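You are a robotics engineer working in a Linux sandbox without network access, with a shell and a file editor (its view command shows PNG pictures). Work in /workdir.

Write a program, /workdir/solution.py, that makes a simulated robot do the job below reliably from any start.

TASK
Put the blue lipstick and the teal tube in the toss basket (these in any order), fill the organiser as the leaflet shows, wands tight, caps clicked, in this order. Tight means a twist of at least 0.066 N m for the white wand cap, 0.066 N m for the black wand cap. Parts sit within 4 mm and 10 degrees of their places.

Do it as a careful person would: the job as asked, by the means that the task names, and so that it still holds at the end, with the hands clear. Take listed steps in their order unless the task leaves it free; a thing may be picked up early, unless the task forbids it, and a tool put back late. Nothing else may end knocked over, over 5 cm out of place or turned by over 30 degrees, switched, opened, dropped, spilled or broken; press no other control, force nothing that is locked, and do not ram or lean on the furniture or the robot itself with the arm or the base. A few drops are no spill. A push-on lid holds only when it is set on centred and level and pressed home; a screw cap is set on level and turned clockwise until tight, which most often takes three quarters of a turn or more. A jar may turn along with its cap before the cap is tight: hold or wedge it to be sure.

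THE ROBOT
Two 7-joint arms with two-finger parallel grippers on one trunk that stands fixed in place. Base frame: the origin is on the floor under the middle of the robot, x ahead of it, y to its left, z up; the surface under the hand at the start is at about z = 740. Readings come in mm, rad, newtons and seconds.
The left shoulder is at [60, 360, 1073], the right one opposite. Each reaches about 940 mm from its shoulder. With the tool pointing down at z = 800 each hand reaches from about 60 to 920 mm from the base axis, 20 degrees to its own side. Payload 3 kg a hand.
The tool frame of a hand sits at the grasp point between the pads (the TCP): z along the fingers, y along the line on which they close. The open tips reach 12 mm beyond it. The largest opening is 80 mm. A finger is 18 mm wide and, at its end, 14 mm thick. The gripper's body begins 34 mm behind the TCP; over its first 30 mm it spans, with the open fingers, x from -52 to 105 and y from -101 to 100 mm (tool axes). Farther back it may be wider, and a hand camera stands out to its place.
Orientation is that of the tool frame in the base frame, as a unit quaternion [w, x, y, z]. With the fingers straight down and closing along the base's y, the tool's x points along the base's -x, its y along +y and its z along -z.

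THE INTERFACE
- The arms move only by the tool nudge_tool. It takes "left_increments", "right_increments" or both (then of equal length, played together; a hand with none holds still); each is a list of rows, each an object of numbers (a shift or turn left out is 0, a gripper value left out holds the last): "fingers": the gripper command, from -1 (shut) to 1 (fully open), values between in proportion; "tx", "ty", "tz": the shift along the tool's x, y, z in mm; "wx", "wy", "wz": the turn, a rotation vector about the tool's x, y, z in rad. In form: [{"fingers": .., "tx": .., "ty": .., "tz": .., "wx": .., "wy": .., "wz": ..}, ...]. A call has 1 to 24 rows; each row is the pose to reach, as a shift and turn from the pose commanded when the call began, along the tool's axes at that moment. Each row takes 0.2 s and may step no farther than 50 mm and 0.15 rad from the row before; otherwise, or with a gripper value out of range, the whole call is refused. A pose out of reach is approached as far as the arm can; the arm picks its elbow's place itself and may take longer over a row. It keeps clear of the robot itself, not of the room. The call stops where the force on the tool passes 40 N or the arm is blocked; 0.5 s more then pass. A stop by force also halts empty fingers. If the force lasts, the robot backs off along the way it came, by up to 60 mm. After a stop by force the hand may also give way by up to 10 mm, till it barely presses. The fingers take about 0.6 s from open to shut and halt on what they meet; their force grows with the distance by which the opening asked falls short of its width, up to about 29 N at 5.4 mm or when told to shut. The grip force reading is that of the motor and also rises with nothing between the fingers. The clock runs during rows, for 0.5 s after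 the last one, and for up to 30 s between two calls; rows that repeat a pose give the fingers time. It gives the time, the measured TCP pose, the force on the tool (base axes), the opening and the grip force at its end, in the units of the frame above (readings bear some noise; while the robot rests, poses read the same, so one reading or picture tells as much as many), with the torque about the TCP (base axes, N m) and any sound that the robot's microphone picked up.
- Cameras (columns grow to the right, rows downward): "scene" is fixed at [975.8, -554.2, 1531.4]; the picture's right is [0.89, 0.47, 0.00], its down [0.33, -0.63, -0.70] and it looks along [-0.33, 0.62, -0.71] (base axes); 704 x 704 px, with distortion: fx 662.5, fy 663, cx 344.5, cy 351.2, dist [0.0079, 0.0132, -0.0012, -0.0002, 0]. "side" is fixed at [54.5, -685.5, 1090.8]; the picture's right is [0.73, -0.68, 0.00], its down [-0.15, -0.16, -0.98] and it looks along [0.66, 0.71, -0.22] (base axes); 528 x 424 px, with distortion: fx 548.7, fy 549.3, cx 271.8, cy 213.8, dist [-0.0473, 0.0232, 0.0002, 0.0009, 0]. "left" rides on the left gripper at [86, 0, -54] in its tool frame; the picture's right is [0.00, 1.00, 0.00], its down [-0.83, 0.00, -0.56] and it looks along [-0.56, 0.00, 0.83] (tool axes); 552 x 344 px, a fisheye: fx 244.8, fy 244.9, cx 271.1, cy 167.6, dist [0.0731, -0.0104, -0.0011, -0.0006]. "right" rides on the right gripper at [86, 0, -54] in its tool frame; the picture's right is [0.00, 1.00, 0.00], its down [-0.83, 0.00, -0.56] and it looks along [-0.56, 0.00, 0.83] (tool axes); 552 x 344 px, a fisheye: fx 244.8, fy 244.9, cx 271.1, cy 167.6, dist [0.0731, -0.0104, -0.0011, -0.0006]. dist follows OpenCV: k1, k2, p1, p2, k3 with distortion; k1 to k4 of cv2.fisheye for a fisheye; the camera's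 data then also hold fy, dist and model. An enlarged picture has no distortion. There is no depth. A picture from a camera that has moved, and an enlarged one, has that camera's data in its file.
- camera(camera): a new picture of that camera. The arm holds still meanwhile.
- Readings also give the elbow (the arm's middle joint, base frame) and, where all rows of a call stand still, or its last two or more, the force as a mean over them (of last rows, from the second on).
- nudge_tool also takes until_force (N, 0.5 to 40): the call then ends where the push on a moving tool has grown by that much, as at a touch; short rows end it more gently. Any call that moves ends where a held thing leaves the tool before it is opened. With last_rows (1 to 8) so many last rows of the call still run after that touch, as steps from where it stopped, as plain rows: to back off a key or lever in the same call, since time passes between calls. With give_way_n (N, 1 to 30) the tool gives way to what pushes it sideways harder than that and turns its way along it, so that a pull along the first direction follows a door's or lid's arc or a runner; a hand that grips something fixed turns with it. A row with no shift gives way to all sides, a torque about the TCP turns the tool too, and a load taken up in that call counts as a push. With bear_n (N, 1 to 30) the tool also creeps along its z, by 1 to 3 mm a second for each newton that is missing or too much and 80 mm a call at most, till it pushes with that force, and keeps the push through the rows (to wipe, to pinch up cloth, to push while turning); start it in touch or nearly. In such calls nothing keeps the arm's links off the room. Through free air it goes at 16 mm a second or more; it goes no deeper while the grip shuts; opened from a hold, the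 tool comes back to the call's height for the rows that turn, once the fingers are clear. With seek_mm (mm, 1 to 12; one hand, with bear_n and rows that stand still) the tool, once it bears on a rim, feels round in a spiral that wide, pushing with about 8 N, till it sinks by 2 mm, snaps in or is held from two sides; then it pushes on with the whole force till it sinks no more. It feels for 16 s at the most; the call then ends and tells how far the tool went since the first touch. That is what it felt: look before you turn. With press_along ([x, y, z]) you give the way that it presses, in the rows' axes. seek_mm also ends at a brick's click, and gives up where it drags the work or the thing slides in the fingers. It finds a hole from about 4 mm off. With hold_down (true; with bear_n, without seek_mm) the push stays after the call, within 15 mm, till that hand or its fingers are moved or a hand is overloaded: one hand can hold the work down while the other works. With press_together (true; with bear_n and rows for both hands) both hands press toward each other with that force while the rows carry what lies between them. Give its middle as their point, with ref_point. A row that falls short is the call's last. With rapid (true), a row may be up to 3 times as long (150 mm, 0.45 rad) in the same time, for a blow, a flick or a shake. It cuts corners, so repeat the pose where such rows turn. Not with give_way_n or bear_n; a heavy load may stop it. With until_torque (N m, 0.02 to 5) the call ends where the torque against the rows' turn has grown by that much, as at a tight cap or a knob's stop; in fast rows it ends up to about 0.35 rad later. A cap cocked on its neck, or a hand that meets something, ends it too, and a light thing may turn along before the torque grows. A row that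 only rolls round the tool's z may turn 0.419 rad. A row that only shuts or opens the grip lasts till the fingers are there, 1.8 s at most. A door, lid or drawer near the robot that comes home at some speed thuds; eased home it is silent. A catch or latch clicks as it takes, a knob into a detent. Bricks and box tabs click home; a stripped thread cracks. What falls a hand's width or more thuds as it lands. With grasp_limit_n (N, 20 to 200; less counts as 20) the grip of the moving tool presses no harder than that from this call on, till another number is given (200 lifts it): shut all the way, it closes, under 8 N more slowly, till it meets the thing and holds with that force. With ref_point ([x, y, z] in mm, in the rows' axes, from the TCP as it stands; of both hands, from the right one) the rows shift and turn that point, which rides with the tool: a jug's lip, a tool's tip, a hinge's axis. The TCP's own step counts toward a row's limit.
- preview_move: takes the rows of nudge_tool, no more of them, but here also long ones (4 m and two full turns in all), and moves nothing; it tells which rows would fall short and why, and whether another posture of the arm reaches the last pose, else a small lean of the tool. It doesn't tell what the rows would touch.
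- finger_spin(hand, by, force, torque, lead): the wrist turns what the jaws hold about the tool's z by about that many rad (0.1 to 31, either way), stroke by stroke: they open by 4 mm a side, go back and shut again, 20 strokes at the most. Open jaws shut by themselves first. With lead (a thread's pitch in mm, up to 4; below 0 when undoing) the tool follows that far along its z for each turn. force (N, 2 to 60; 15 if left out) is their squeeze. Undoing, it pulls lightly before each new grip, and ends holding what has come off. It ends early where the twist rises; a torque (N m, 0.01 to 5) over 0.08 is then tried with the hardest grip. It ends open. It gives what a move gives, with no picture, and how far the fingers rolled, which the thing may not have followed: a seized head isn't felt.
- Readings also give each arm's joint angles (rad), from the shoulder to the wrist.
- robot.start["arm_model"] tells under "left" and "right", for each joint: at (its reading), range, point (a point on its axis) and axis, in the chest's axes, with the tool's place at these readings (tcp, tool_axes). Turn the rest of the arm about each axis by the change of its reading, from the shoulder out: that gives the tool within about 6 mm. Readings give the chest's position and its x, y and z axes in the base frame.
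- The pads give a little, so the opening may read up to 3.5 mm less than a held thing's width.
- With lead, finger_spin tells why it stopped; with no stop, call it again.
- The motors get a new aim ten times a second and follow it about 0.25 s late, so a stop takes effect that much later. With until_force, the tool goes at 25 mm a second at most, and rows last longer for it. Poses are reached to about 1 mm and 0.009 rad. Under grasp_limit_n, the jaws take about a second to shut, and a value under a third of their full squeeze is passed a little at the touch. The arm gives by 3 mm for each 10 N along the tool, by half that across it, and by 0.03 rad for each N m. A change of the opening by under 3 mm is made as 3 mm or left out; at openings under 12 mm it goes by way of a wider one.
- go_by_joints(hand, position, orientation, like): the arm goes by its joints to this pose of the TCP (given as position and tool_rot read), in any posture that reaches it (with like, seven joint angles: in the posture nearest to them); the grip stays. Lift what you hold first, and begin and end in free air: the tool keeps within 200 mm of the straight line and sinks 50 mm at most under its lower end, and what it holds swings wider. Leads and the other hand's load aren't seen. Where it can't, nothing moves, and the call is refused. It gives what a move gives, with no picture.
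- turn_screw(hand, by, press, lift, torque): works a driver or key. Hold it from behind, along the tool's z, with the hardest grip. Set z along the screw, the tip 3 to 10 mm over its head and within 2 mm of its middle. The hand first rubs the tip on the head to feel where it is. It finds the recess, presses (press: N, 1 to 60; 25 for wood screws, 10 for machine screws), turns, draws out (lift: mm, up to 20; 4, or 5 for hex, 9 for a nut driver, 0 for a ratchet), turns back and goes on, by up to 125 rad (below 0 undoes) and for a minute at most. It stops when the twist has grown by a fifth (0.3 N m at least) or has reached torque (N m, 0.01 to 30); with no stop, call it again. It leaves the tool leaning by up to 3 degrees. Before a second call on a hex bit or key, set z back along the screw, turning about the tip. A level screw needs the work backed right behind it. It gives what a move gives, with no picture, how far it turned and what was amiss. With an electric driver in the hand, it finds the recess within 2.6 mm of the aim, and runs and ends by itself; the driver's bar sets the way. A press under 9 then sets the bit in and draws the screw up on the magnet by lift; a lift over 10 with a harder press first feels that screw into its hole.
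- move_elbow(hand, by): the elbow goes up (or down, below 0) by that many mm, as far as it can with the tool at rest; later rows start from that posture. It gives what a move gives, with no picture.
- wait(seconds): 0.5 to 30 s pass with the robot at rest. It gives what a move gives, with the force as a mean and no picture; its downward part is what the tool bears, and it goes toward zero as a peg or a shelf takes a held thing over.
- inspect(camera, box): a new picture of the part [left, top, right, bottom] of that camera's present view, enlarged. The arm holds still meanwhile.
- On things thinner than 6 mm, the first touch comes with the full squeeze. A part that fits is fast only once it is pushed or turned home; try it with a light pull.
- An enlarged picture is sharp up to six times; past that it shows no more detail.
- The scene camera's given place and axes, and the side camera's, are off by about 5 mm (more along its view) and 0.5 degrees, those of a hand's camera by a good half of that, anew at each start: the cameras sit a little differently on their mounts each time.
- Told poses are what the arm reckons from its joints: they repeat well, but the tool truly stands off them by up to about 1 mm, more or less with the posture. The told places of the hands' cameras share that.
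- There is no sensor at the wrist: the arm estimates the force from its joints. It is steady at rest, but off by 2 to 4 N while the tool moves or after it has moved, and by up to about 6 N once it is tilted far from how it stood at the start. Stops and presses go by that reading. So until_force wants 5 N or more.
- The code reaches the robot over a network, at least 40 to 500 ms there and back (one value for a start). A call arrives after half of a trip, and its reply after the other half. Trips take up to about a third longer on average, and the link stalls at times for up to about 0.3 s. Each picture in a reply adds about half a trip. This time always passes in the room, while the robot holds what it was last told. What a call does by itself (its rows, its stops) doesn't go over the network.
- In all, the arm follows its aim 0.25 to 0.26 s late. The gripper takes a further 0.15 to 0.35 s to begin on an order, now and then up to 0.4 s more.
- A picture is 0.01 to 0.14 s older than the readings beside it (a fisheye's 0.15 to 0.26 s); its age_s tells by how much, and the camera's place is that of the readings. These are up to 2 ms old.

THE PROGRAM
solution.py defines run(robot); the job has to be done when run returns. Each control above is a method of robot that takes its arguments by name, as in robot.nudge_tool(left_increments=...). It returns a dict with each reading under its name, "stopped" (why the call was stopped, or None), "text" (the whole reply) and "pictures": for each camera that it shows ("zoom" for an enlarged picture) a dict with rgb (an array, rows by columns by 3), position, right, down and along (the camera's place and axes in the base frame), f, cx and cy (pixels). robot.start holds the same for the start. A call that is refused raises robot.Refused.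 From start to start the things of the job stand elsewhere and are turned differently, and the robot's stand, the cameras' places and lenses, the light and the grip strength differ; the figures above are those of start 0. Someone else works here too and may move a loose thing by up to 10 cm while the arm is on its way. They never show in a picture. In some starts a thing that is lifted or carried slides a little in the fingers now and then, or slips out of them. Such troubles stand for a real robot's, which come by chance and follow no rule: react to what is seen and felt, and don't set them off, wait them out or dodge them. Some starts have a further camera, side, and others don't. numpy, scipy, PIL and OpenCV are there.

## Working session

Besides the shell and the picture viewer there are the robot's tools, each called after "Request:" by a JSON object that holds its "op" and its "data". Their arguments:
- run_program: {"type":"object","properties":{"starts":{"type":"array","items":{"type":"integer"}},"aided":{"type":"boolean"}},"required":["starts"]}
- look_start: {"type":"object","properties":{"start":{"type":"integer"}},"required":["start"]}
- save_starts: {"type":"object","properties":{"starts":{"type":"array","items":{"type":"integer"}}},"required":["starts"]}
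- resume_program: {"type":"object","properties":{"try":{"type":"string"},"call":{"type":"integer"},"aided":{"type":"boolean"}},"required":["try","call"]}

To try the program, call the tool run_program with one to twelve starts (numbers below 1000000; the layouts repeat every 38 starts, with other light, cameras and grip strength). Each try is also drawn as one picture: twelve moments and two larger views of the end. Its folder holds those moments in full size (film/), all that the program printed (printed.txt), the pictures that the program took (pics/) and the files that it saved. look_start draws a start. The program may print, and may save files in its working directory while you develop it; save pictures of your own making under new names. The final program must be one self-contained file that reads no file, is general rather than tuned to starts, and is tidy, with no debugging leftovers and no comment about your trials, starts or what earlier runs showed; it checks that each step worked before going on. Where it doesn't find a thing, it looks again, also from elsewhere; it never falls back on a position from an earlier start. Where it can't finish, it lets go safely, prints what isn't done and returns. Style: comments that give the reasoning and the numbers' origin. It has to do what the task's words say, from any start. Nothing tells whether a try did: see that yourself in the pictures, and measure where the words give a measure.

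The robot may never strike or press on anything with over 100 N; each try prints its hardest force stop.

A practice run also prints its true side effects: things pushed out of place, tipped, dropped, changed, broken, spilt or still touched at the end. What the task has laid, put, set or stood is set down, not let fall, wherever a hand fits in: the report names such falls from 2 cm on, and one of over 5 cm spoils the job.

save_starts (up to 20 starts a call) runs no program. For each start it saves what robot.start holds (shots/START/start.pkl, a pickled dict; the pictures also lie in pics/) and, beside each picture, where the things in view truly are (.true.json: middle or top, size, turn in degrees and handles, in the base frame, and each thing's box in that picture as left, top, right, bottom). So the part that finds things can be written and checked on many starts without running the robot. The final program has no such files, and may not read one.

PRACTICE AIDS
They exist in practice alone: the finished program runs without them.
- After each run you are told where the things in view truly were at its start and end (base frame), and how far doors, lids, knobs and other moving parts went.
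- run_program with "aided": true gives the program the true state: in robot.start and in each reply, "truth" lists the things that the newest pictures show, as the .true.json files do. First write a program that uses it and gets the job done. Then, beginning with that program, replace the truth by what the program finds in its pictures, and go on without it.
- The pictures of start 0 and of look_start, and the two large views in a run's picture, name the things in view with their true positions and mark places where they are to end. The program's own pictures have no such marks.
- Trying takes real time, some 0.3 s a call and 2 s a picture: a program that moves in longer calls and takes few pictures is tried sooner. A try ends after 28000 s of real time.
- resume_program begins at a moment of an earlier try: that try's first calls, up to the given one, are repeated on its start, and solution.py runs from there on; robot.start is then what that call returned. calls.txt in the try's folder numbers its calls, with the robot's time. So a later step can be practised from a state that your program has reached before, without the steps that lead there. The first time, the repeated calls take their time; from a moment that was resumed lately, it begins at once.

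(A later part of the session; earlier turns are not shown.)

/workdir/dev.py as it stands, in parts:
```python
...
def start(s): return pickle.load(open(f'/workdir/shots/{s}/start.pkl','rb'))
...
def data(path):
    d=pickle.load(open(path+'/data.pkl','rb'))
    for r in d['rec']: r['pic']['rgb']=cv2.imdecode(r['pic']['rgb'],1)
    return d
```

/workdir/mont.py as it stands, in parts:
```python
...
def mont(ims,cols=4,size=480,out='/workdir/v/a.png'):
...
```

View /workdir/v/a.png

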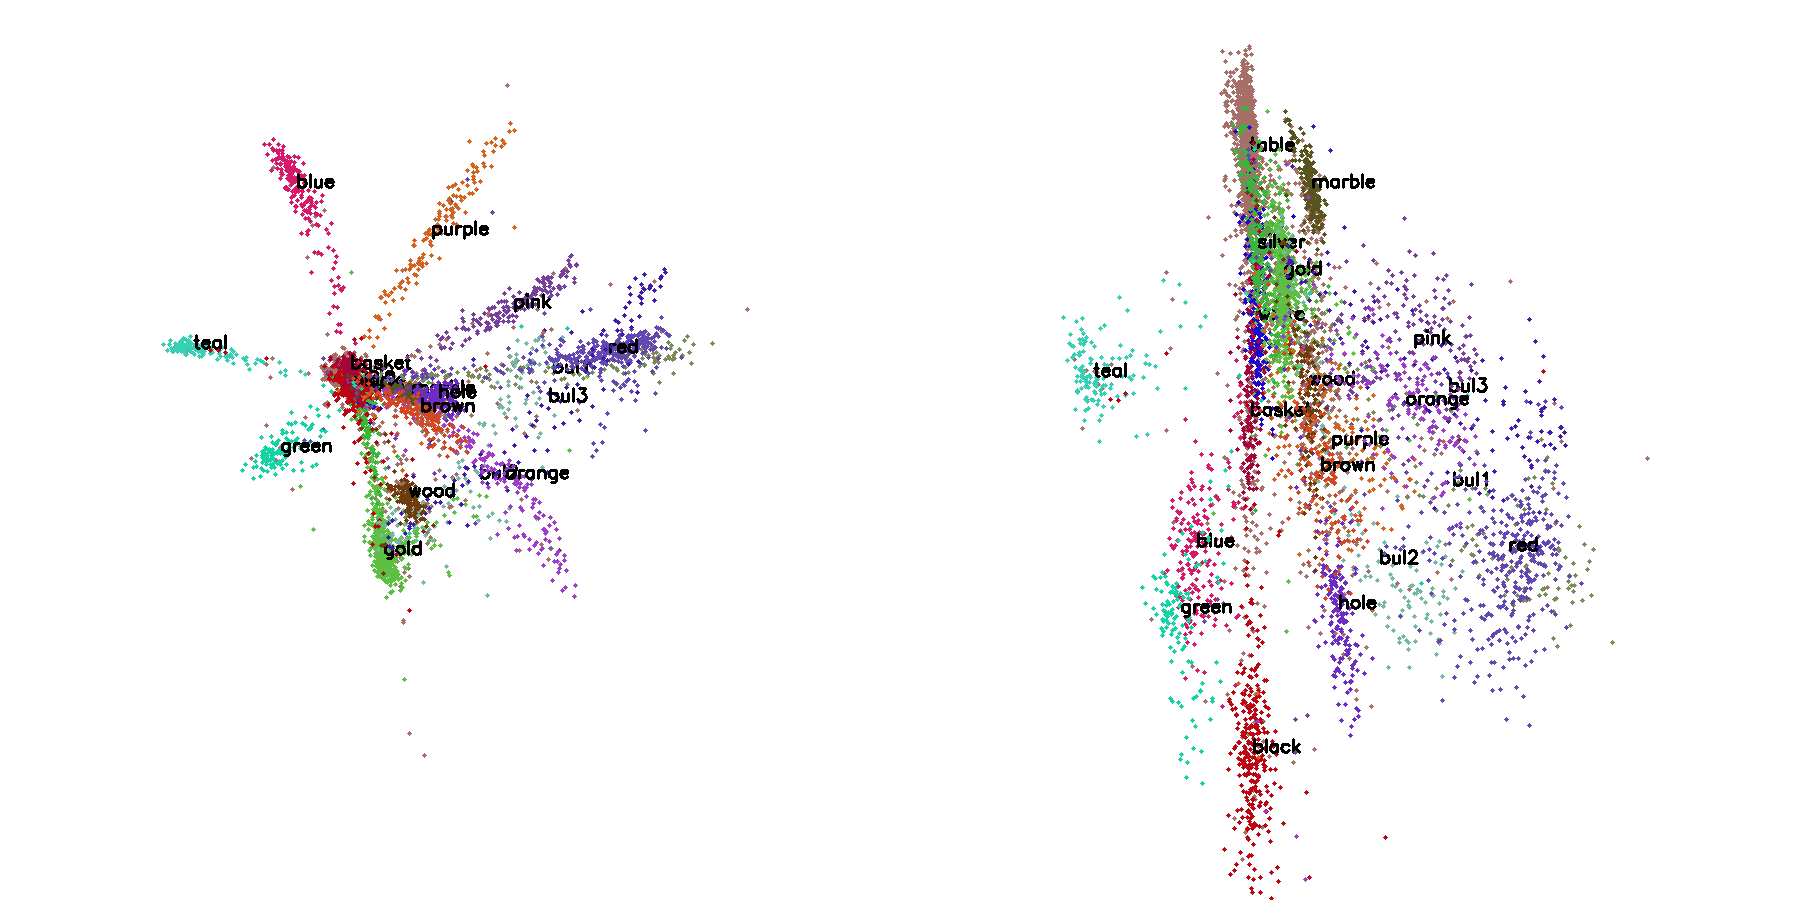

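```bash
cd /workdir; ls; cat lib0.py; cat dev.py; cat mont.py; ls runs
```

```text
__pycache__
dev.py
lib0.py
mont.py
mounts.pkl
pics
runs
shots
solution.py
src
start0
summ.py
t_cal.py
t_cal2.py
t_col.py
v
import numpy as np, cv2, math
from scipy.spatial.transform import Rotation as Ro
from dev import proj
def rotm(q): return Ro.from_quat([q[1],q[2],q[3],q[0]]).as_matrix()
DOWN=np.diag([-1.,1,-1])
def Rz(a): return Ro.from_euler('z',a).as_matrix()
def Ry(a): return Ro.from_euler('y',a).as_matrix()
def ori(yaw,tilt=0): return Rz(math.radians(yaw))@DOWN@Ry(-math.radians(tilt))
def log(*a): print(*a,file=open('log.txt','a'))
class Bot:
    def __init__(s,robot):
        s.r=robot; s.last=robot.start; s.cmd={h:s.pose(h) for h in('left','right')}
    def pose(s,h): return np.array(s.last[h+'_position']),rotm(s.last[h+'_tool_rot'])
    def call(s,name,**k):
        s.last=getattr(s.r,name)(**k); return s.last
    def go(s,h,p=None,R=None,fingers=None,step=45,astep=.14,hold=0,**k):
        p0,R0=s.cmd[h]
        p=p0 if p is None else np.array(p,float); R=R0 if R is None else R
        w=Ro.from_matrix(R0.T@R).as_rotvec(); t=R0.T@(p-p0)
        n=max(1,math.ceil(max(np.linalg.norm(t)/step,np.linalg.norm(w)/astep)))
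        if n+hold>24:
            s.go(h,(p0+p)/2,R0@Ro.from_rotvec(w/2).as_matrix(),fingers,step,astep,**k)
            if s.last['stopped']: return s.last
            return s.go(h,p,R,fingers,step,astep,hold,**k)
        rows=[dict(zip(('tx','ty','tz','wx','wy','wz'),map(float,np.r_[t,w]*min(i,n)/n))) for i in range(1,n+1+hold)]
        if fingers is not None: rows[0]['fingers']=fingers
        s.call('nudge_tool',**{h+'_increments':rows},**k)
        pm,Rm=s.pose(h)
        s.cmd[h]=(pm,Rm) if s.last['stopped'] else (p,R)
        log(h,'->',p.round(1),'err',(pm-p).round(1),(Ro.from_matrix(Rm@R.T).as_rotvec()*1000).round(1),'F',s.last[h+'_ft_force'],s.last[h+'_moment'],'gap',s.last[h+'_finger_gap'],s.last[h+'_grasp_force'],'t',s.last['clock'],s.extra())
        return s.last
    def extra(s):
        return [l for l in s.last['text'].split('\n') if not l.startswith(('left_','right_','clock','chest','head','left joints','right joints'))]
    def look(s,cam):
        s.pic=s.r.camera(camera=cam)['pictures'][cam]; return s.pic
    def campose(s,h):
        p,R=s.pose(h); pic=dict(s.r.start['pictures'][h]); p0=np.array(s.r.start[h+'_position']); R0=rotm(s.r.start[h+'_tool_rot'])
        M=R@R0.T
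        for k in('right','down','along'): pic[k]=M@pic[k]
        pic['position']=p+M@(pic['position']-p0); return pic
    def zoom(s,cam,X,half):
        pic=s.campose(cam) if cam in('left','right') else s.r.start['pictures'][cam]
        u,v=proj(pic,X)
        H,W=pic['rgb'].shape[:2]; u=min(max(u,half),W-half); v=min(max(v,half),H-half)
        return s.r.inspect(camera=cam,box=[int(u-half),int(v-half),int(u+half),int(v+half)])['pictures']['zoom']
import json,glob,pickle,numpy as np,cv2
def truth(s):
    d={}
    for f in glob.glob(f'/workdir/shots/{s}/pics/*.true.json'):
        for t in json.load(open(f))['things']: d[t['name']]=t
    return d
def start(s): return pickle.load(open(f'/workdir/shots/{s}/start.pkl','rb'))
def loadpic(path):
    p=json.load(open(path.replace('.png','.json')))
    p={k:(np.array(v) if isinstance(v,list) else v) for k,v in p.items()}
    p['rgb']=cv2.imread(path)[...,::-1].copy()
    return p
def proj(p,X):
    X=np.asarray(X,float); d=X-p['position']
    c=np.stack([d@p['right'],d@p['down'],d@p['along']],-1)
    fy=p.get('fy',p['f'])
    if p.get('model')=='fisheye':
        r=np.hypot(c[...,0],c[...,1])+1e-9; th=np.arctan2(r,c[...,2]); k=p['dist']
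        t=th*(1+k[0]*th**2+k[1]*th**4+k[2]*th**6+k[3]*th**8)
        x=c[...,0]*t/r; y=c[...,1]*t/r
    else:
        x=c[...,0]/c[...,2]; y=c[...,1]/c[...,2]
        if 'dist' in p:
            k1,k2,p1,p2,k3=p['dist']; r2=x*x+y*y; g=1+k1*r2+k2*r2**2+k3*r2**3
            x,y=x*g+2*p1*x*y+p2*(r2+2*x*x), y*g+p1*(r2+2*y*y)+2*p2*x*y
    return np.stack([p['f']*x+p['cx'],fy*y+p['cy']],-1)
def plane(p,O,ex,ey,xr,yr,k,grid=10,gain=1.3):
    u,v=np.meshgrid(xr[0]+np.arange(int((xr[1]-xr[0])*k))/k,yr[1]-np.arange(int((yr[1]-yr[0])*k))/k)
    X=np.asarray(O)+u[...,None]*np.asarray(ex)+v[...,None]*np.asarray(ey)
    q=proj(p,X).astype(np.float32)
    im=cv2.convertScaleAbs(cv2.remap(p['rgb'][...,::-1].copy(),q[...,0],q[...,1],cv2.INTER_CUBIC),alpha=gain)
    if grid:
        o=im.copy()
        for t in range(-1500,1500,grid):
            x=int(round((t-xr[0])*k)); y=int(round((yr[1]-t)*k))
            cv2.line(o,(x,0),(x,5000),(0,255,0),1); cv2.line(o,(0,y),(5000,y),(0,255,0),1)
        im=cv2.addWeighted(im,.75,o,.25,0)
        for t in range(-1500,1500,grid):
            x=int(round((t-xr[0])*k)); y=int(round((yr[1]-t)*k))
            cv2.putText(im,str(t),(x,im.shape[0]-3),0,.35,(0,255,255)); cv2.putText(im,str(t),(0,y),0,.35,(0,255,255))
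    return im
def data(path):
    d=pickle.load(open(path+'/data.pkl','rb'))
    for r in d['rec']: r['pic']['rgb']=cv2.imdecode(r['pic']['rgb'],1)
    return d
import sys,cv2,numpy as np
def mont(ims,cols=4,size=480,out='/workdir/v/a.png'):
    o=[]
    for i in ims:
        if isinstance(i,str): i=cv2.imread(i)
        k=size/max(i.shape[:2]); i=cv2.resize(i,None,fx=k,fy=k,interpolation=cv2.INTER_AREA if k<1 else cv2.INTER_CUBIC)
        o.append(i)
    H=max(i.shape[0] for i in o); W=max(i.shape[1] for i in o)
    o=[np.pad(i,((0,H-i.shape[0]),(0,W-i.shape[1]),(0,0))) for i in o]
    while len(o)%cols: o.append(o[0]*0)
    cv2.imwrite(out,np.vstack([np.hstack(o[i:i+cols]) for i in range(0,len(o),cols)]))
if __name__=='__main__': mont(sys.argv[3:],int(sys.argv[1]),int(sys.argv[2]))
003_start6
004_start0
005_start0
006_start0
007_start0
008_start4
009_start4
010_start4
011_start40
011_start43
011_start45
011_start46
011_start54
011_start60
011_start62
011_start66
011_start67
011_start71
011_start72
011_start74
012_start4
```

```bash
cd /workdir; cat t_cal.py; cat t_cal2.py; cat solution.py
```

```text
from dev import *
from scipy.optimize import least_squares
from scipy.spatial.transform import Rotation as Ro
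def Rz(a): return Ro.from_euler('z',a).as_matrix()
def fix(p,m):
    A=np.array([p['right'],p['down'],p['along']]); q=dict(p)
    q['position']=p['position']+A.T@m[:3]; B=Ro.from_rotvec(m[3:]/1000).as_matrix()@A
    q['right'],q['down'],q['along']=B; return q
def frames(g):
    px,y0,y1,ho,hi=g
    P=[];N=[]
    for cx in(-1.5,-.5,.5,1.5):
        for cy in(y0,y1):
            for n in((1,0),(0,1),(-1,0),(0,-1)):
                n=np.array(n);t=np.array([-n[1],n[0]])
                for h,s in((ho,1),(hi,-1)):
                    for u in(-9,-4.5,0,4.5,9):
                        P.append([*(np.array([cx*px,cy])+h*n+u*t),30]);N.append([*(s*n),0])
    return np.array(P),np.array(N,float)
def sig(p):
    f=cv2.GaussianBlur(p['rgb'].astype(np.float32),(0,0),1.0)
    return (f[...,1]-f[...,2])/(f[...,1]+f[...,2]+20)
def search(p,s,X,N,r):
    uv=proj(p,X); T=np.cross(N,[0,0,1]); t=proj(p,X+.1*T)-uv; o=proj(p,X+.1*N)-uv
    n=np.stack([-t[:,1],t[:,0]],1); n/=np.linalg.norm(n,axis=1)[:,None]; n*=np.sign((n*o).sum(1))[:,None]
    k=np.median(np.linalg.norm(t,axis=1))*10
    d=np.arange(-int(r*k)-2,int(r*k)+3,1.)
    Q=(uv[:,None]+d[None,:,None]*n[:,None]).astype(np.float32)
    v=cv2.remap(s,Q[...,0],Q[...,1],cv2.INTER_LINEAR,borderValue=np.nan)
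    g=np.nan_to_num(v[:,:-2]-v[:,2:]); i=np.argmax(g[:,1:-1],1)+1; a,b,c=[g[np.arange(len(g)),i+j] for j in(-1,0,1)]
    off=d[i+1]+np.clip(.5*(a-c)/(a-2*b+c-1e-9),-.5,.5)
    return uv+off[:,None]*n,n,b>.035,k
def calib(recs,o,g=(40,-20,26,15,12.3),free=False):
    x=np.r_[np.zeros(6),o,g]; S=[sig(r['pic']) for r in recs]
    def pts(x):
        P,N=frames(x[9:]) if free else F; R=Rz(x[8]/1000); return P@R.T+[x[6],x[7],740],N@R.T
    F=frames(g)
    for rr in(7,3,1,.7):
        X,N=pts(x); obs=[search(fix(r['pic'],x[:6]),s,X,N,rr) for r,s in zip(recs,S)]
        def res(x,pri=True):
            X,N=pts(x); e=[(((proj(fix(r['pic'],x[:6]),X)-u)*n).sum(1)/k)[ok] for r,(u,n,ok,k) in zip(recs,obs)]
            return np.concatenate(e+[x[:3]/3,x[3:6]/5,(x[9:]-g)*np.array([100,100,1,1,1] if free else 100)]) if pri else e
        x=least_squares(res,x,loss='cauchy',f_scale=rr/4).x
    return x,[ (round(float(np.median(abs(e))),2),len(e)) for e in res(x,False)]
if __name__=='__main__':
  np.set_printoptions(precision=2,suppress=True,linewidth=200); out={}
  for f in sorted(glob.glob('runs/011*')):
    d=data(f); t=d['T']['marble organiser']; o=np.r_[t['centre'][:2],np.radians(t['yaw'])*1000]
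    for h in('left','right'):
        x,e=calib([r for r in d['rec'] if r['kind']=='calib' and r['hand']==h],o,free=True)
        print(f[-2:],h[0],x[:6],x[6:9]-o,x[11:],e); out[f,h]=x[:6]
  pickle.dump(out,open('mounts.pkl','wb'))
from t_cal import *
F=frames((40,-20,26,14.65,12.55))
gx,gy=np.meshgrid(np.arange(-80,81.),np.arange(-40,47.))
dd=np.maximum(abs((gx+80)%40-20),np.minimum(abs(gy+20),abs(gy-26)))
TM=cv2.GaussianBlur(((dd>12.2)&(dd<15.1)).astype(np.float32),(0,0),1)
def perview(p,o):
    s=sig(p); best=(-1,)
    u,v=np.meshgrid(np.arange(-96,97.),np.arange(-56,63.))
    for da in(-4,-2,0,2,4):
      for k in(.95,.975,1,1.025,1.05):
        R=Rz(o[2]/1000+np.radians(da))*k; X=np.stack([u,v,0*u],-1)@R.T+[o[0],o[1],770]
        q=proj(p,X).astype(np.float32); m=cv2.matchTemplate(cv2.remap(np.clip(s,-.05,.25),q[...,0],q[...,1],cv2.INTER_LINEAR),TM,cv2.TM_CCOEFF_NORMED)
        _,val,_,(i,j)=cv2.minMaxLoc(m)
        if val>best[0]: best=(val,R,R@[i-16,j-16,0]+[o[0],o[1],770])
    _,R,c=best; X=(F[0]-[0,0,30])@R.T+c; N=F[1]@R.T; m=np.zeros(6)
    for rr in(2,1,.6):
        u,n,ok,k=search(fix(p,m),s,X,N,rr)
        f=lambda m:np.r_[(((proj(fix(p,m),X)-u)*n).sum(1)/k)[ok],m/200]
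        m=least_squares(f,m,loss='cauchy',f_scale=rr/4).x
    ok[ok]&=abs(f(m)[:-6])<.3
    return u,n,ok,k,best[0]
np.set_printoptions(precision=2,suppress=True,linewidth=200); out={}
for f in sorted(glob.glob('runs/011*')):
    d=data(f); t=d['T']['marble organiser']; o=np.r_[t['centre'][:2],np.radians(t['yaw'])*1000]
    for h in('left','right'):
        recs=[r for r in d['rec'] if r['kind']=='calib' and r['hand']==h]
        obs=[perview(r['pic'],o) for r in recs]
        def res(x,pri=True):
            X=F[0]@Rz(x[8]/1000).T+[x[6],x[7],740]
            e=[(((proj(fix(r['pic'],x[:6]),X)-u)*n).sum(1)/k)[ok] for r,(u,n,ok,k,_) in zip(recs,obs)]
            return np.concatenate(e+[x[:3]/6,x[3:6]/10]) if pri else e
        x=least_squares(res,np.r_[np.zeros(6),o]).x
        print(f[-2:],h[0],x[:6],x[6:9]-o,[(round(float(e.std()),2),len(e),round(b[4],2)) for e,b in zip(res(x,False),obs)]); out[f,h]=x[:6]
pickle.dump(out,open('mounts.pkl','wb'))
import sys; sys.path.insert(0,'/workdir')
from lib0 import *
def run(robot):
    b=Bot(robot); h='left'
    T={t['name']:t for t in robot.start['truth']}
    def st():
        for i in range(3):
            b.call('wait',seconds=0.5); pm,Rm=b.pose(h); p,R=b.cmd[h]
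            log('     wait',(pm-p).round(1),(Ro.from_matrix(Rm@R.T).as_rotvec()*1000).round(1),b.last['left_mean force'])
    def tr(*n): log('    ',[(t['centre'],t['yaw'],t['tilt'],t['foot_top_z']) for t in b.last['truth'] if t['name'] in n])
    b.go('right',[400,-450,1000])
    b.go(h,[600,300,950],ori(60)); st()
    b.go(h,[650,200,900],ori(-20),hold=2); st()
    b.go(h,[650.7,200,900],hold=2); st()
    o=T['marble organiser']; M=Rz(math.radians(o['yaw'])); c=(np.array(o['centre'])+M@[-60,-20,0])[:2]
    n='gold satin lipstick'; xy=T[n]['centre'][:2]
    b.go(h,[*xy,880],ori(0),fingers=-0.2)
    b.go(h,[*xy,794],step=20,hold=2)
    b.go(h,fingers=-1,hold=1,grasp_limit_n=20); tr(n)
    b.zoom(h,np.array([*xy,780]),90)
    b.go(h,[*xy,900],step=25)
    b.go(h,[*c,900],ori(o['yaw']+90))
    b.go(h,[*c,830],step=20,hold=2); tr(n)
    b.zoom(h,np.array([*c,790]),80)
    b.go(h,[*c,800],step=5,until_force=6); tr(n)
    b.go(h,fingers=-0.45,hold=1)
    b.go(h,[*c,900],step=25); tr(n)
    m='gold lipstick cap'; xy=T[m]['centre'][:2]
    b.go(h,[*xy,880],ori(0),fingers=-0.2)
    b.go(h,[*xy,778],step=20,hold=2)
    b.go(h,fingers=-1,hold=1,grasp_limit_n=200); tr(m)
    b.go(h,[*xy,900],step=25)
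    b.go(h,[*c,900],ori(o['yaw']+90))
    b.go(h,[*c,862],step=20,hold=2); tr(n,m)
    b.zoom(h,np.array([*c,820]),80)
    b.go(h,[*c,812],step=5,until_force=6); tr(n,m)
    b.go(h,[*c,812],step=2,until_force=10); tr(n,m)
    b.go(h,[*c,810],step=2,until_force=20); tr(n,m)
    b.go(h,fingers=-0.35,hold=1)
    b.go(h,[*c,900],step=25); tr(n,m)
    b.zoom(h,np.array([*c,800]),60)
```

View /workdir/start0/pics/000_scene.png

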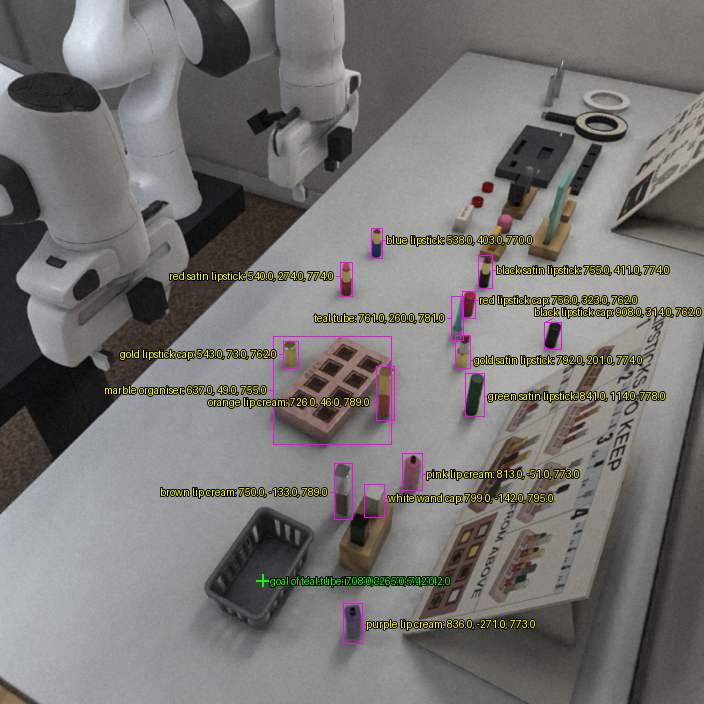

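```bash
cd /workdir; export OMP_NUM_THREADS=1; python -c "
from dev import *
from mont import mont
d=data('runs/011_start40')
print(d['T'].keys())
for k,t in d['T'].items(): print(t)
print([ (r['kind'],r.get('name'),r['hand']) for r in d['rec']])
mont([r['pic']['rgb'][...,::-1] if False else r['pic']['rgb'] for r in d['rec'] if r['kind']=='survey'],2,700)
print({k:v for k,v in d['rec'][0]['pic'].items() if k!='rgb'})
print({k:v for k,v in d['rec'][-1]['pic'].items() if k!='rgb'})
s=start(0); print(s.keys()); print(s['arm_model']); print(s['text'])
"
```

```text
dict_keys(['blue lipstick', 'toss basket', 'teal tube', 'marble organiser', 'gold satin lipstick', 'black satin lipstick', 'red satin lipstick', 'green satin lipstick', 'pink lip cream', 'orange lip cream', 'purple lip cream', 'brown lip cream', 'gold lipstick cap', 'black lipstick cap', 'red lipstick cap', 'white wand cap'])
{'name': 'blue lipstick', 'centre': [800.0, 269.0, 770.0], 'size': [20.0, 20.0, 60.0], 'yaw': -20.0, 'tilt': 0, 'foot_top_z': [740.0, 800.0]}
{'name': 'toss basket', 'top': [708.0, -265.0, 742.0], 'size': [108.0, 61.0], 'yaw': -90.0}
{'name': 'teal tube', 'centre': [680.0, 390.0, 781.0], 'size': [27.0, 19.0, 82.0], 'yaw': -63.0, 'tilt': 0, 'foot_top_z': [740.0, 822.0]}
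{'name': 'marble organiser', 'centre': [571.0, 50.0, 755.0], 'size': [180.0, 100.0, 30.0], 'yaw': 146.0, 'tilt': 0, 'foot_top_z': [740.0, 770.0]}
{'name': 'gold satin lipstick', 'centre': [603.0, 271.0, 774.0], 'size': [20.0, 20.0, 68.0], 'yaw': -137.0, 'tilt': 0, 'foot_top_z': [740.0, 808.0]}
{'name': 'black satin lipstick', 'centre': [739.0, 245.0, 774.0], 'size': [20.0, 20.0, 68.0], 'yaw': 166.0, 'tilt': 0, 'foot_top_z': [740.0, 808.0]}
{'name': 'red satin lipstick', 'centre': [629.0, 363.0, 774.0], 'size': [20.0, 20.0, 68.0], 'yaw': 152.0, 'tilt': 0, 'foot_top_z': [740.0, 808.0]}
{'name': 'green satin lipstick', 'centre': [949.0, 309.0, 778.0], 'size': [20.0, 20.0, 76.0], 'yaw': -176.0, 'tilt': 0, 'foot_top_z': [740.0, 816.0]}
{'name': 'pink lip cream', 'centre': [766.0, 193.0, 773.0], 'size': [19.0, 19.0, 66.0], 'yaw': -151.0, 'tilt': 0, 'foot_top_z': [740.0, 806.0]}
{'name': 'orange lip cream', 'centre': [822.0, -84.0, 789.0], 'size': [19.0, 19.0, 98.0], 'yaw': -64.0, 'tilt': 0, 'foot_top_z': [740.0, 838.0]}
{'name': 'purple lip cream', 'centre': [728.0, 295.0, 773.0], 'size': [19.0, 19.0, 66.0], 'yaw': 144.0, 'tilt': 0, 'foot_top_z': [740.0, 806.0]}
{'name': 'brown lip cream', 'centre': [816.0, -148.0, 789.0], 'size': [19.0, 19.0, 98.0], 'yaw': -49.0, 'tilt': 0, 'foot_top_z': [740.0, 838.0]}
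{'name': 'gold lipstick cap', 'centre': [858.0, 212.0, 762.0], 'size': [20.0, 20.0, 44.0], 'yaw': -53.0, 'tilt': 0, 'foot_top_z': [740.0, 784.0]}
{'name': 'black lipstick cap', 'centre': [708.0, -76.0, 762.0], 'size': [20.0, 20.0, 44.0], 'yaw': 54.0, 'tilt': 0, 'foot_top_z': [740.0, 784.0]}
{'name': 'red lipstick cap', 'centre': [816.0, 341.0, 762.0], 'size': [20.0, 20.0, 44.0], 'yaw': -33.0, 'tilt': 0, 'foot_top_z': [740.0, 784.0]}
{'name': 'white wand cap', 'centre': [766.0, 16.0, 795.0], 'size': [19.0, 19.0, 86.0], 'yaw': -82.0, 'tilt': 0, 'foot_top_z': [752.0, 838.0]}
[('survey', None, 'left'), ('survey', None, 'right'), ('survey', None, 'left'), ('survey', None, 'right'), ('survey', None, 'right'), ('survey', None, 'left'), ('survey', None, 'right'), ('survey', None, 'left'), ('calib', None, 'right'), ('calib', None, 'right'), ('calib', None, 'right'), ('close', 'black lipstick cap', 'right'), ('calib', None, 'left'), ('calib', None, 'left'), ('calib', None, 'left'), ('close', 'blue lipstick', 'left'), ('close', 'gold satin lipstick', 'left'), ('close', 'red satin lipstick', 'left'), ('close', 'green satin lipstick', 'left'), ('close', 'purple lip cream', 'left'), ('close', 'gold lipstick cap', 'left'), ('close', 'red lipstick cap', 'left'), ('close', 'white wand cap', 'left')]
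{'position': array([ 313.1,  449.1, 1053.3]), 'right': array([2.e-04, 1.e+00, 3.e-04]), 'down': array([ 8.265e-01, -4.000e-04,  5.629e-01]), 'along': array([ 5.629e-01,  1.000e-04, -8.265e-01]), 'f': 244.8, 'cx': 271.1, 'cy': 167.6, 'fy': 244.9, 'dist': array([ 0.0731, -0.0104, -0.0011, -0.0006]), 'model': 'fisheye', 'age_s': 0.196}
{'position': array([668.1,  41.8, 938.5]), 'right': array([0.2383, 0.9712, 0.0034]), 'down': array([ 0.8042, -0.1992,  0.56  ]), 'along': array([ 0.5445, -0.1307, -0.8284]), 'f': 916.0, 'cx': 300.8, 'cy': 229.0, 'age_s': 0.166}
dict_keys(['stopped', 'text', 'clock', 'left_position', 'left_tool_rot', 'left_ft_force', 'left_moment', 'left_finger_gap', 'left_grasp_force', 'left_joint angles', 'left_elbow', 'right_position', 'right_tool_rot', 'right_ft_force', 'right_moment', 'right_finger_gap', 'right_grasp_force', 'right_joint angles', 'right_elbow', 'chest position', 'chest axes', 'pictures', 'arm_model'])
{'left': {'at': [0.17645, -0.10542, 0.1323, 2.36422, 0.01833, 0.88279, 0.29618], 'range': [[-2.86234, 2.86234], [-1.72788, 1.72788], [-2.86234, 2.86234], [0.10472, 3.03687], [-2.86234, 2.86234], [-0.57596, 3.12414], [-3.64774, 2.07694]], 'point': [[60.0, 360.0, 0.0], [60.0, 360.0, 0.0], [27.3, 365.8, 314.2], [105.4, 340.9, 322.8], [438.6, 237.5, 142.4], [438.6, 237.5, 142.4], [522.7, 211.8, 35.3]], 'axis': [[0.0, 0.0, -1.0], [0.1755, 0.9845, 0.0], [0.1036, -0.0185, -0.9945], [0.303, 0.9529, 0.0139], [-0.7383, 0.2255, 0.6357], [0.2919, 0.9564, -0.0003], [0.001, 0.0, 1.0]], 'slides': [False, False, False, False, False, False, False], 'tcp': [522.6, 211.8, -64.7], 'tool_axes': [[-1.0, 0.0, 0.001], [0.0, 1.0, 0.0], [-0.001, 0.0, -1.0]]}, 'right': {'at': [0.28798, -0.1316, 0.10088, 2.39826, 0.0171, 0.87493, 0.37594], 'range': [[-2.86234, 2.86234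], [-1.72788, 1.72788], [-2.86234, 2.86234], [0.10472, 3.03687], [-2.86234, 2.86234], [-0.57596, 3.12414], [-3.64774, 2.07694]], 'point': [[60.0, -360.0, 0.0], [60.0, -360.0, 0.0], [20.2, -371.8, 313.3], [95.9, -340.7, 324.0], [418.5, -211.5, 141.0], [418.5, -211.5, 141.0], [500.2, -179.2, 33.9]], 'axis': [[0.0, 0.0, 1.0], [-0.284, 0.9588, 0.0], [-0.1258, -0.0373, 0.9914], [-0.3782, 0.9256, -0.0132], [0.7133, 0.2823, -0.6415], [-0.3681, 0.9298, -0.0001], [-0.0006, -0.0004, -1.0]], 'slides': [False, False, False, False, False, False, False], 'tcp': [500.2, -179.2, -66.1], 'tool_axes': [[-1.0, -0.001, 0.0006], [-0.001, 1.0, -0.0004], [-0.0006, -0.0004, -1.0]]}}
clock: 0.0
left_position: [522.6, 212.2, 1008.3]
left_tool_rot: [-0.001, 0.0, 1.0, 0.0]
left_ft_force: [0.0, 0.0, 0.0]
left_moment: [0.0, 0.0, 0.0]
left_finger_gap: 80.1
left_grasp_force: 0.1
left_joint angles: [0.176, -0.105, 0.133, 2.365, 0.019, 0.883, 0.297]
left_elbow: [105.1, 341.1, 1396.0]
right_position: [500.3, -178.8, 1006.9]
right_tool_rot: [0.0, -0.001, 1.0, 0.0]
right_ft_force: [0.0, 0.0, 0.0]
right_moment: [0.0, 0.0, 0.0]
right_finger_gap: 80.1
right_grasp_force: 0.0
right_joint angles: [0.288, -0.131, 0.101, 2.398, 0.017, 0.874, 0.375]
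right_elbow: [95.9, -341.0, 1396.9]
chest position: [-0.1, 0.1, 1072.9]
chest axes: [[1.0, 0.0004, 0.0], [-0.0004, 1.0, 0.0], [0.0, 0.0, 1.0]]
```

View /workdir/v/a.png

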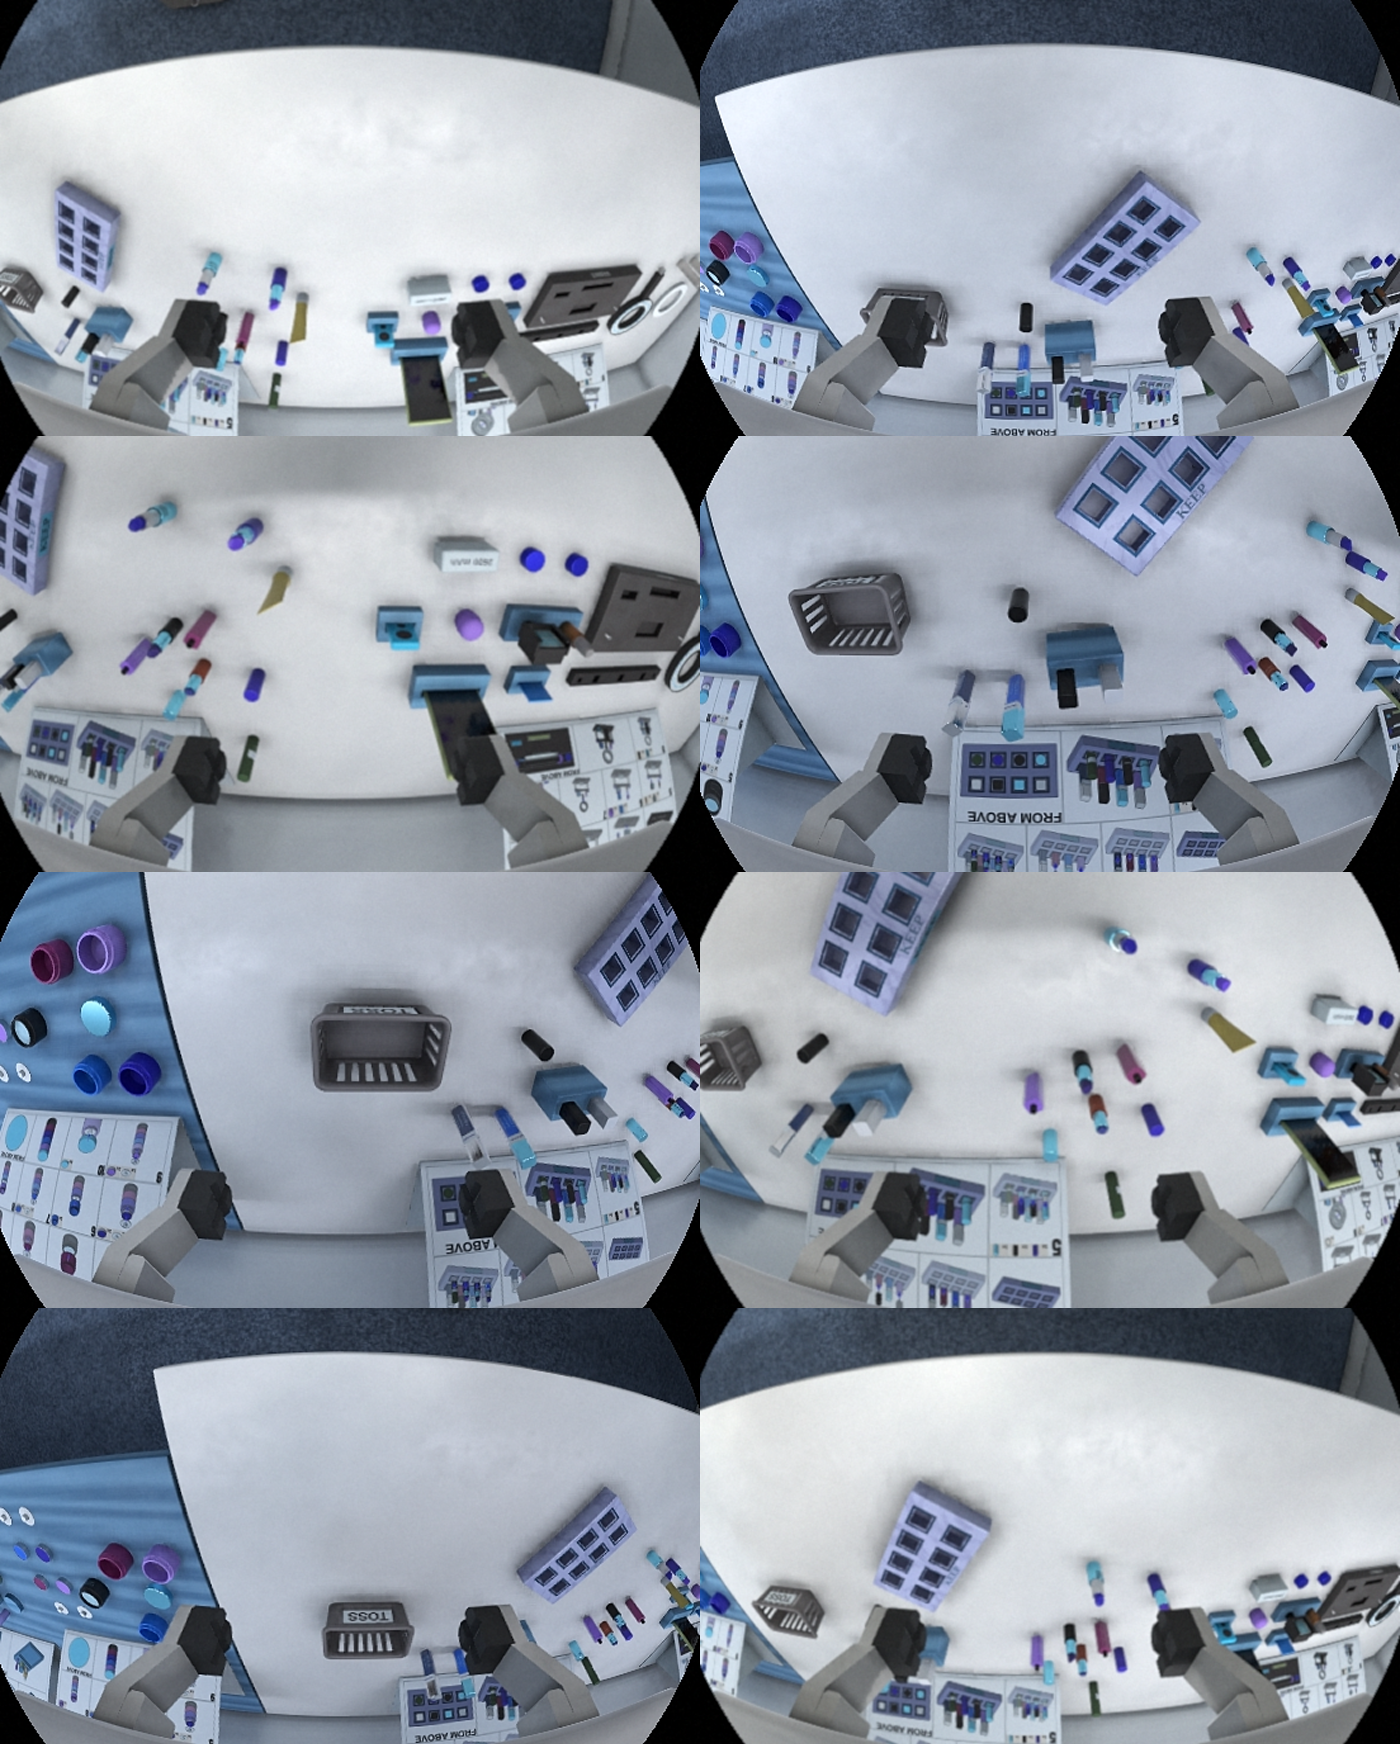

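```bash
cd /workdir; export OMP_NUM_THREADS=1; python -c "
from dev import *
from mont import mont
seen={}
for f in sorted(glob.glob('runs/011*')):
    d=data(f)
    for r in d['rec']:
        if r['kind']=='close': seen.setdefault(r['name'],[]).append(r['pic']['rgb'][...,::-1])
print({k:len(v) for k,v in seen.items()})
mont([v[0][::-1,::-1] for v in seen.values()]+[seen['white wand cap'][1][::-1,::-1],seen['pink lip cream'][1][::-1,::-1]],4,400)
"
```

```text
{'black lipstick cap': 9, 'blue lipstick': 8, 'gold satin lipstick': 10, 'red satin lipstick': 9, 'green satin lipstick': 9, 'purple lip cream': 7, 'gold lipstick cap': 8, 'red lipstick cap': 8, 'white wand cap': 12, 'pink lip cream': 7, 'brown lip cream': 5, 'teal tube': 8, 'orange lip cream': 7, 'black satin lipstick': 6}
```

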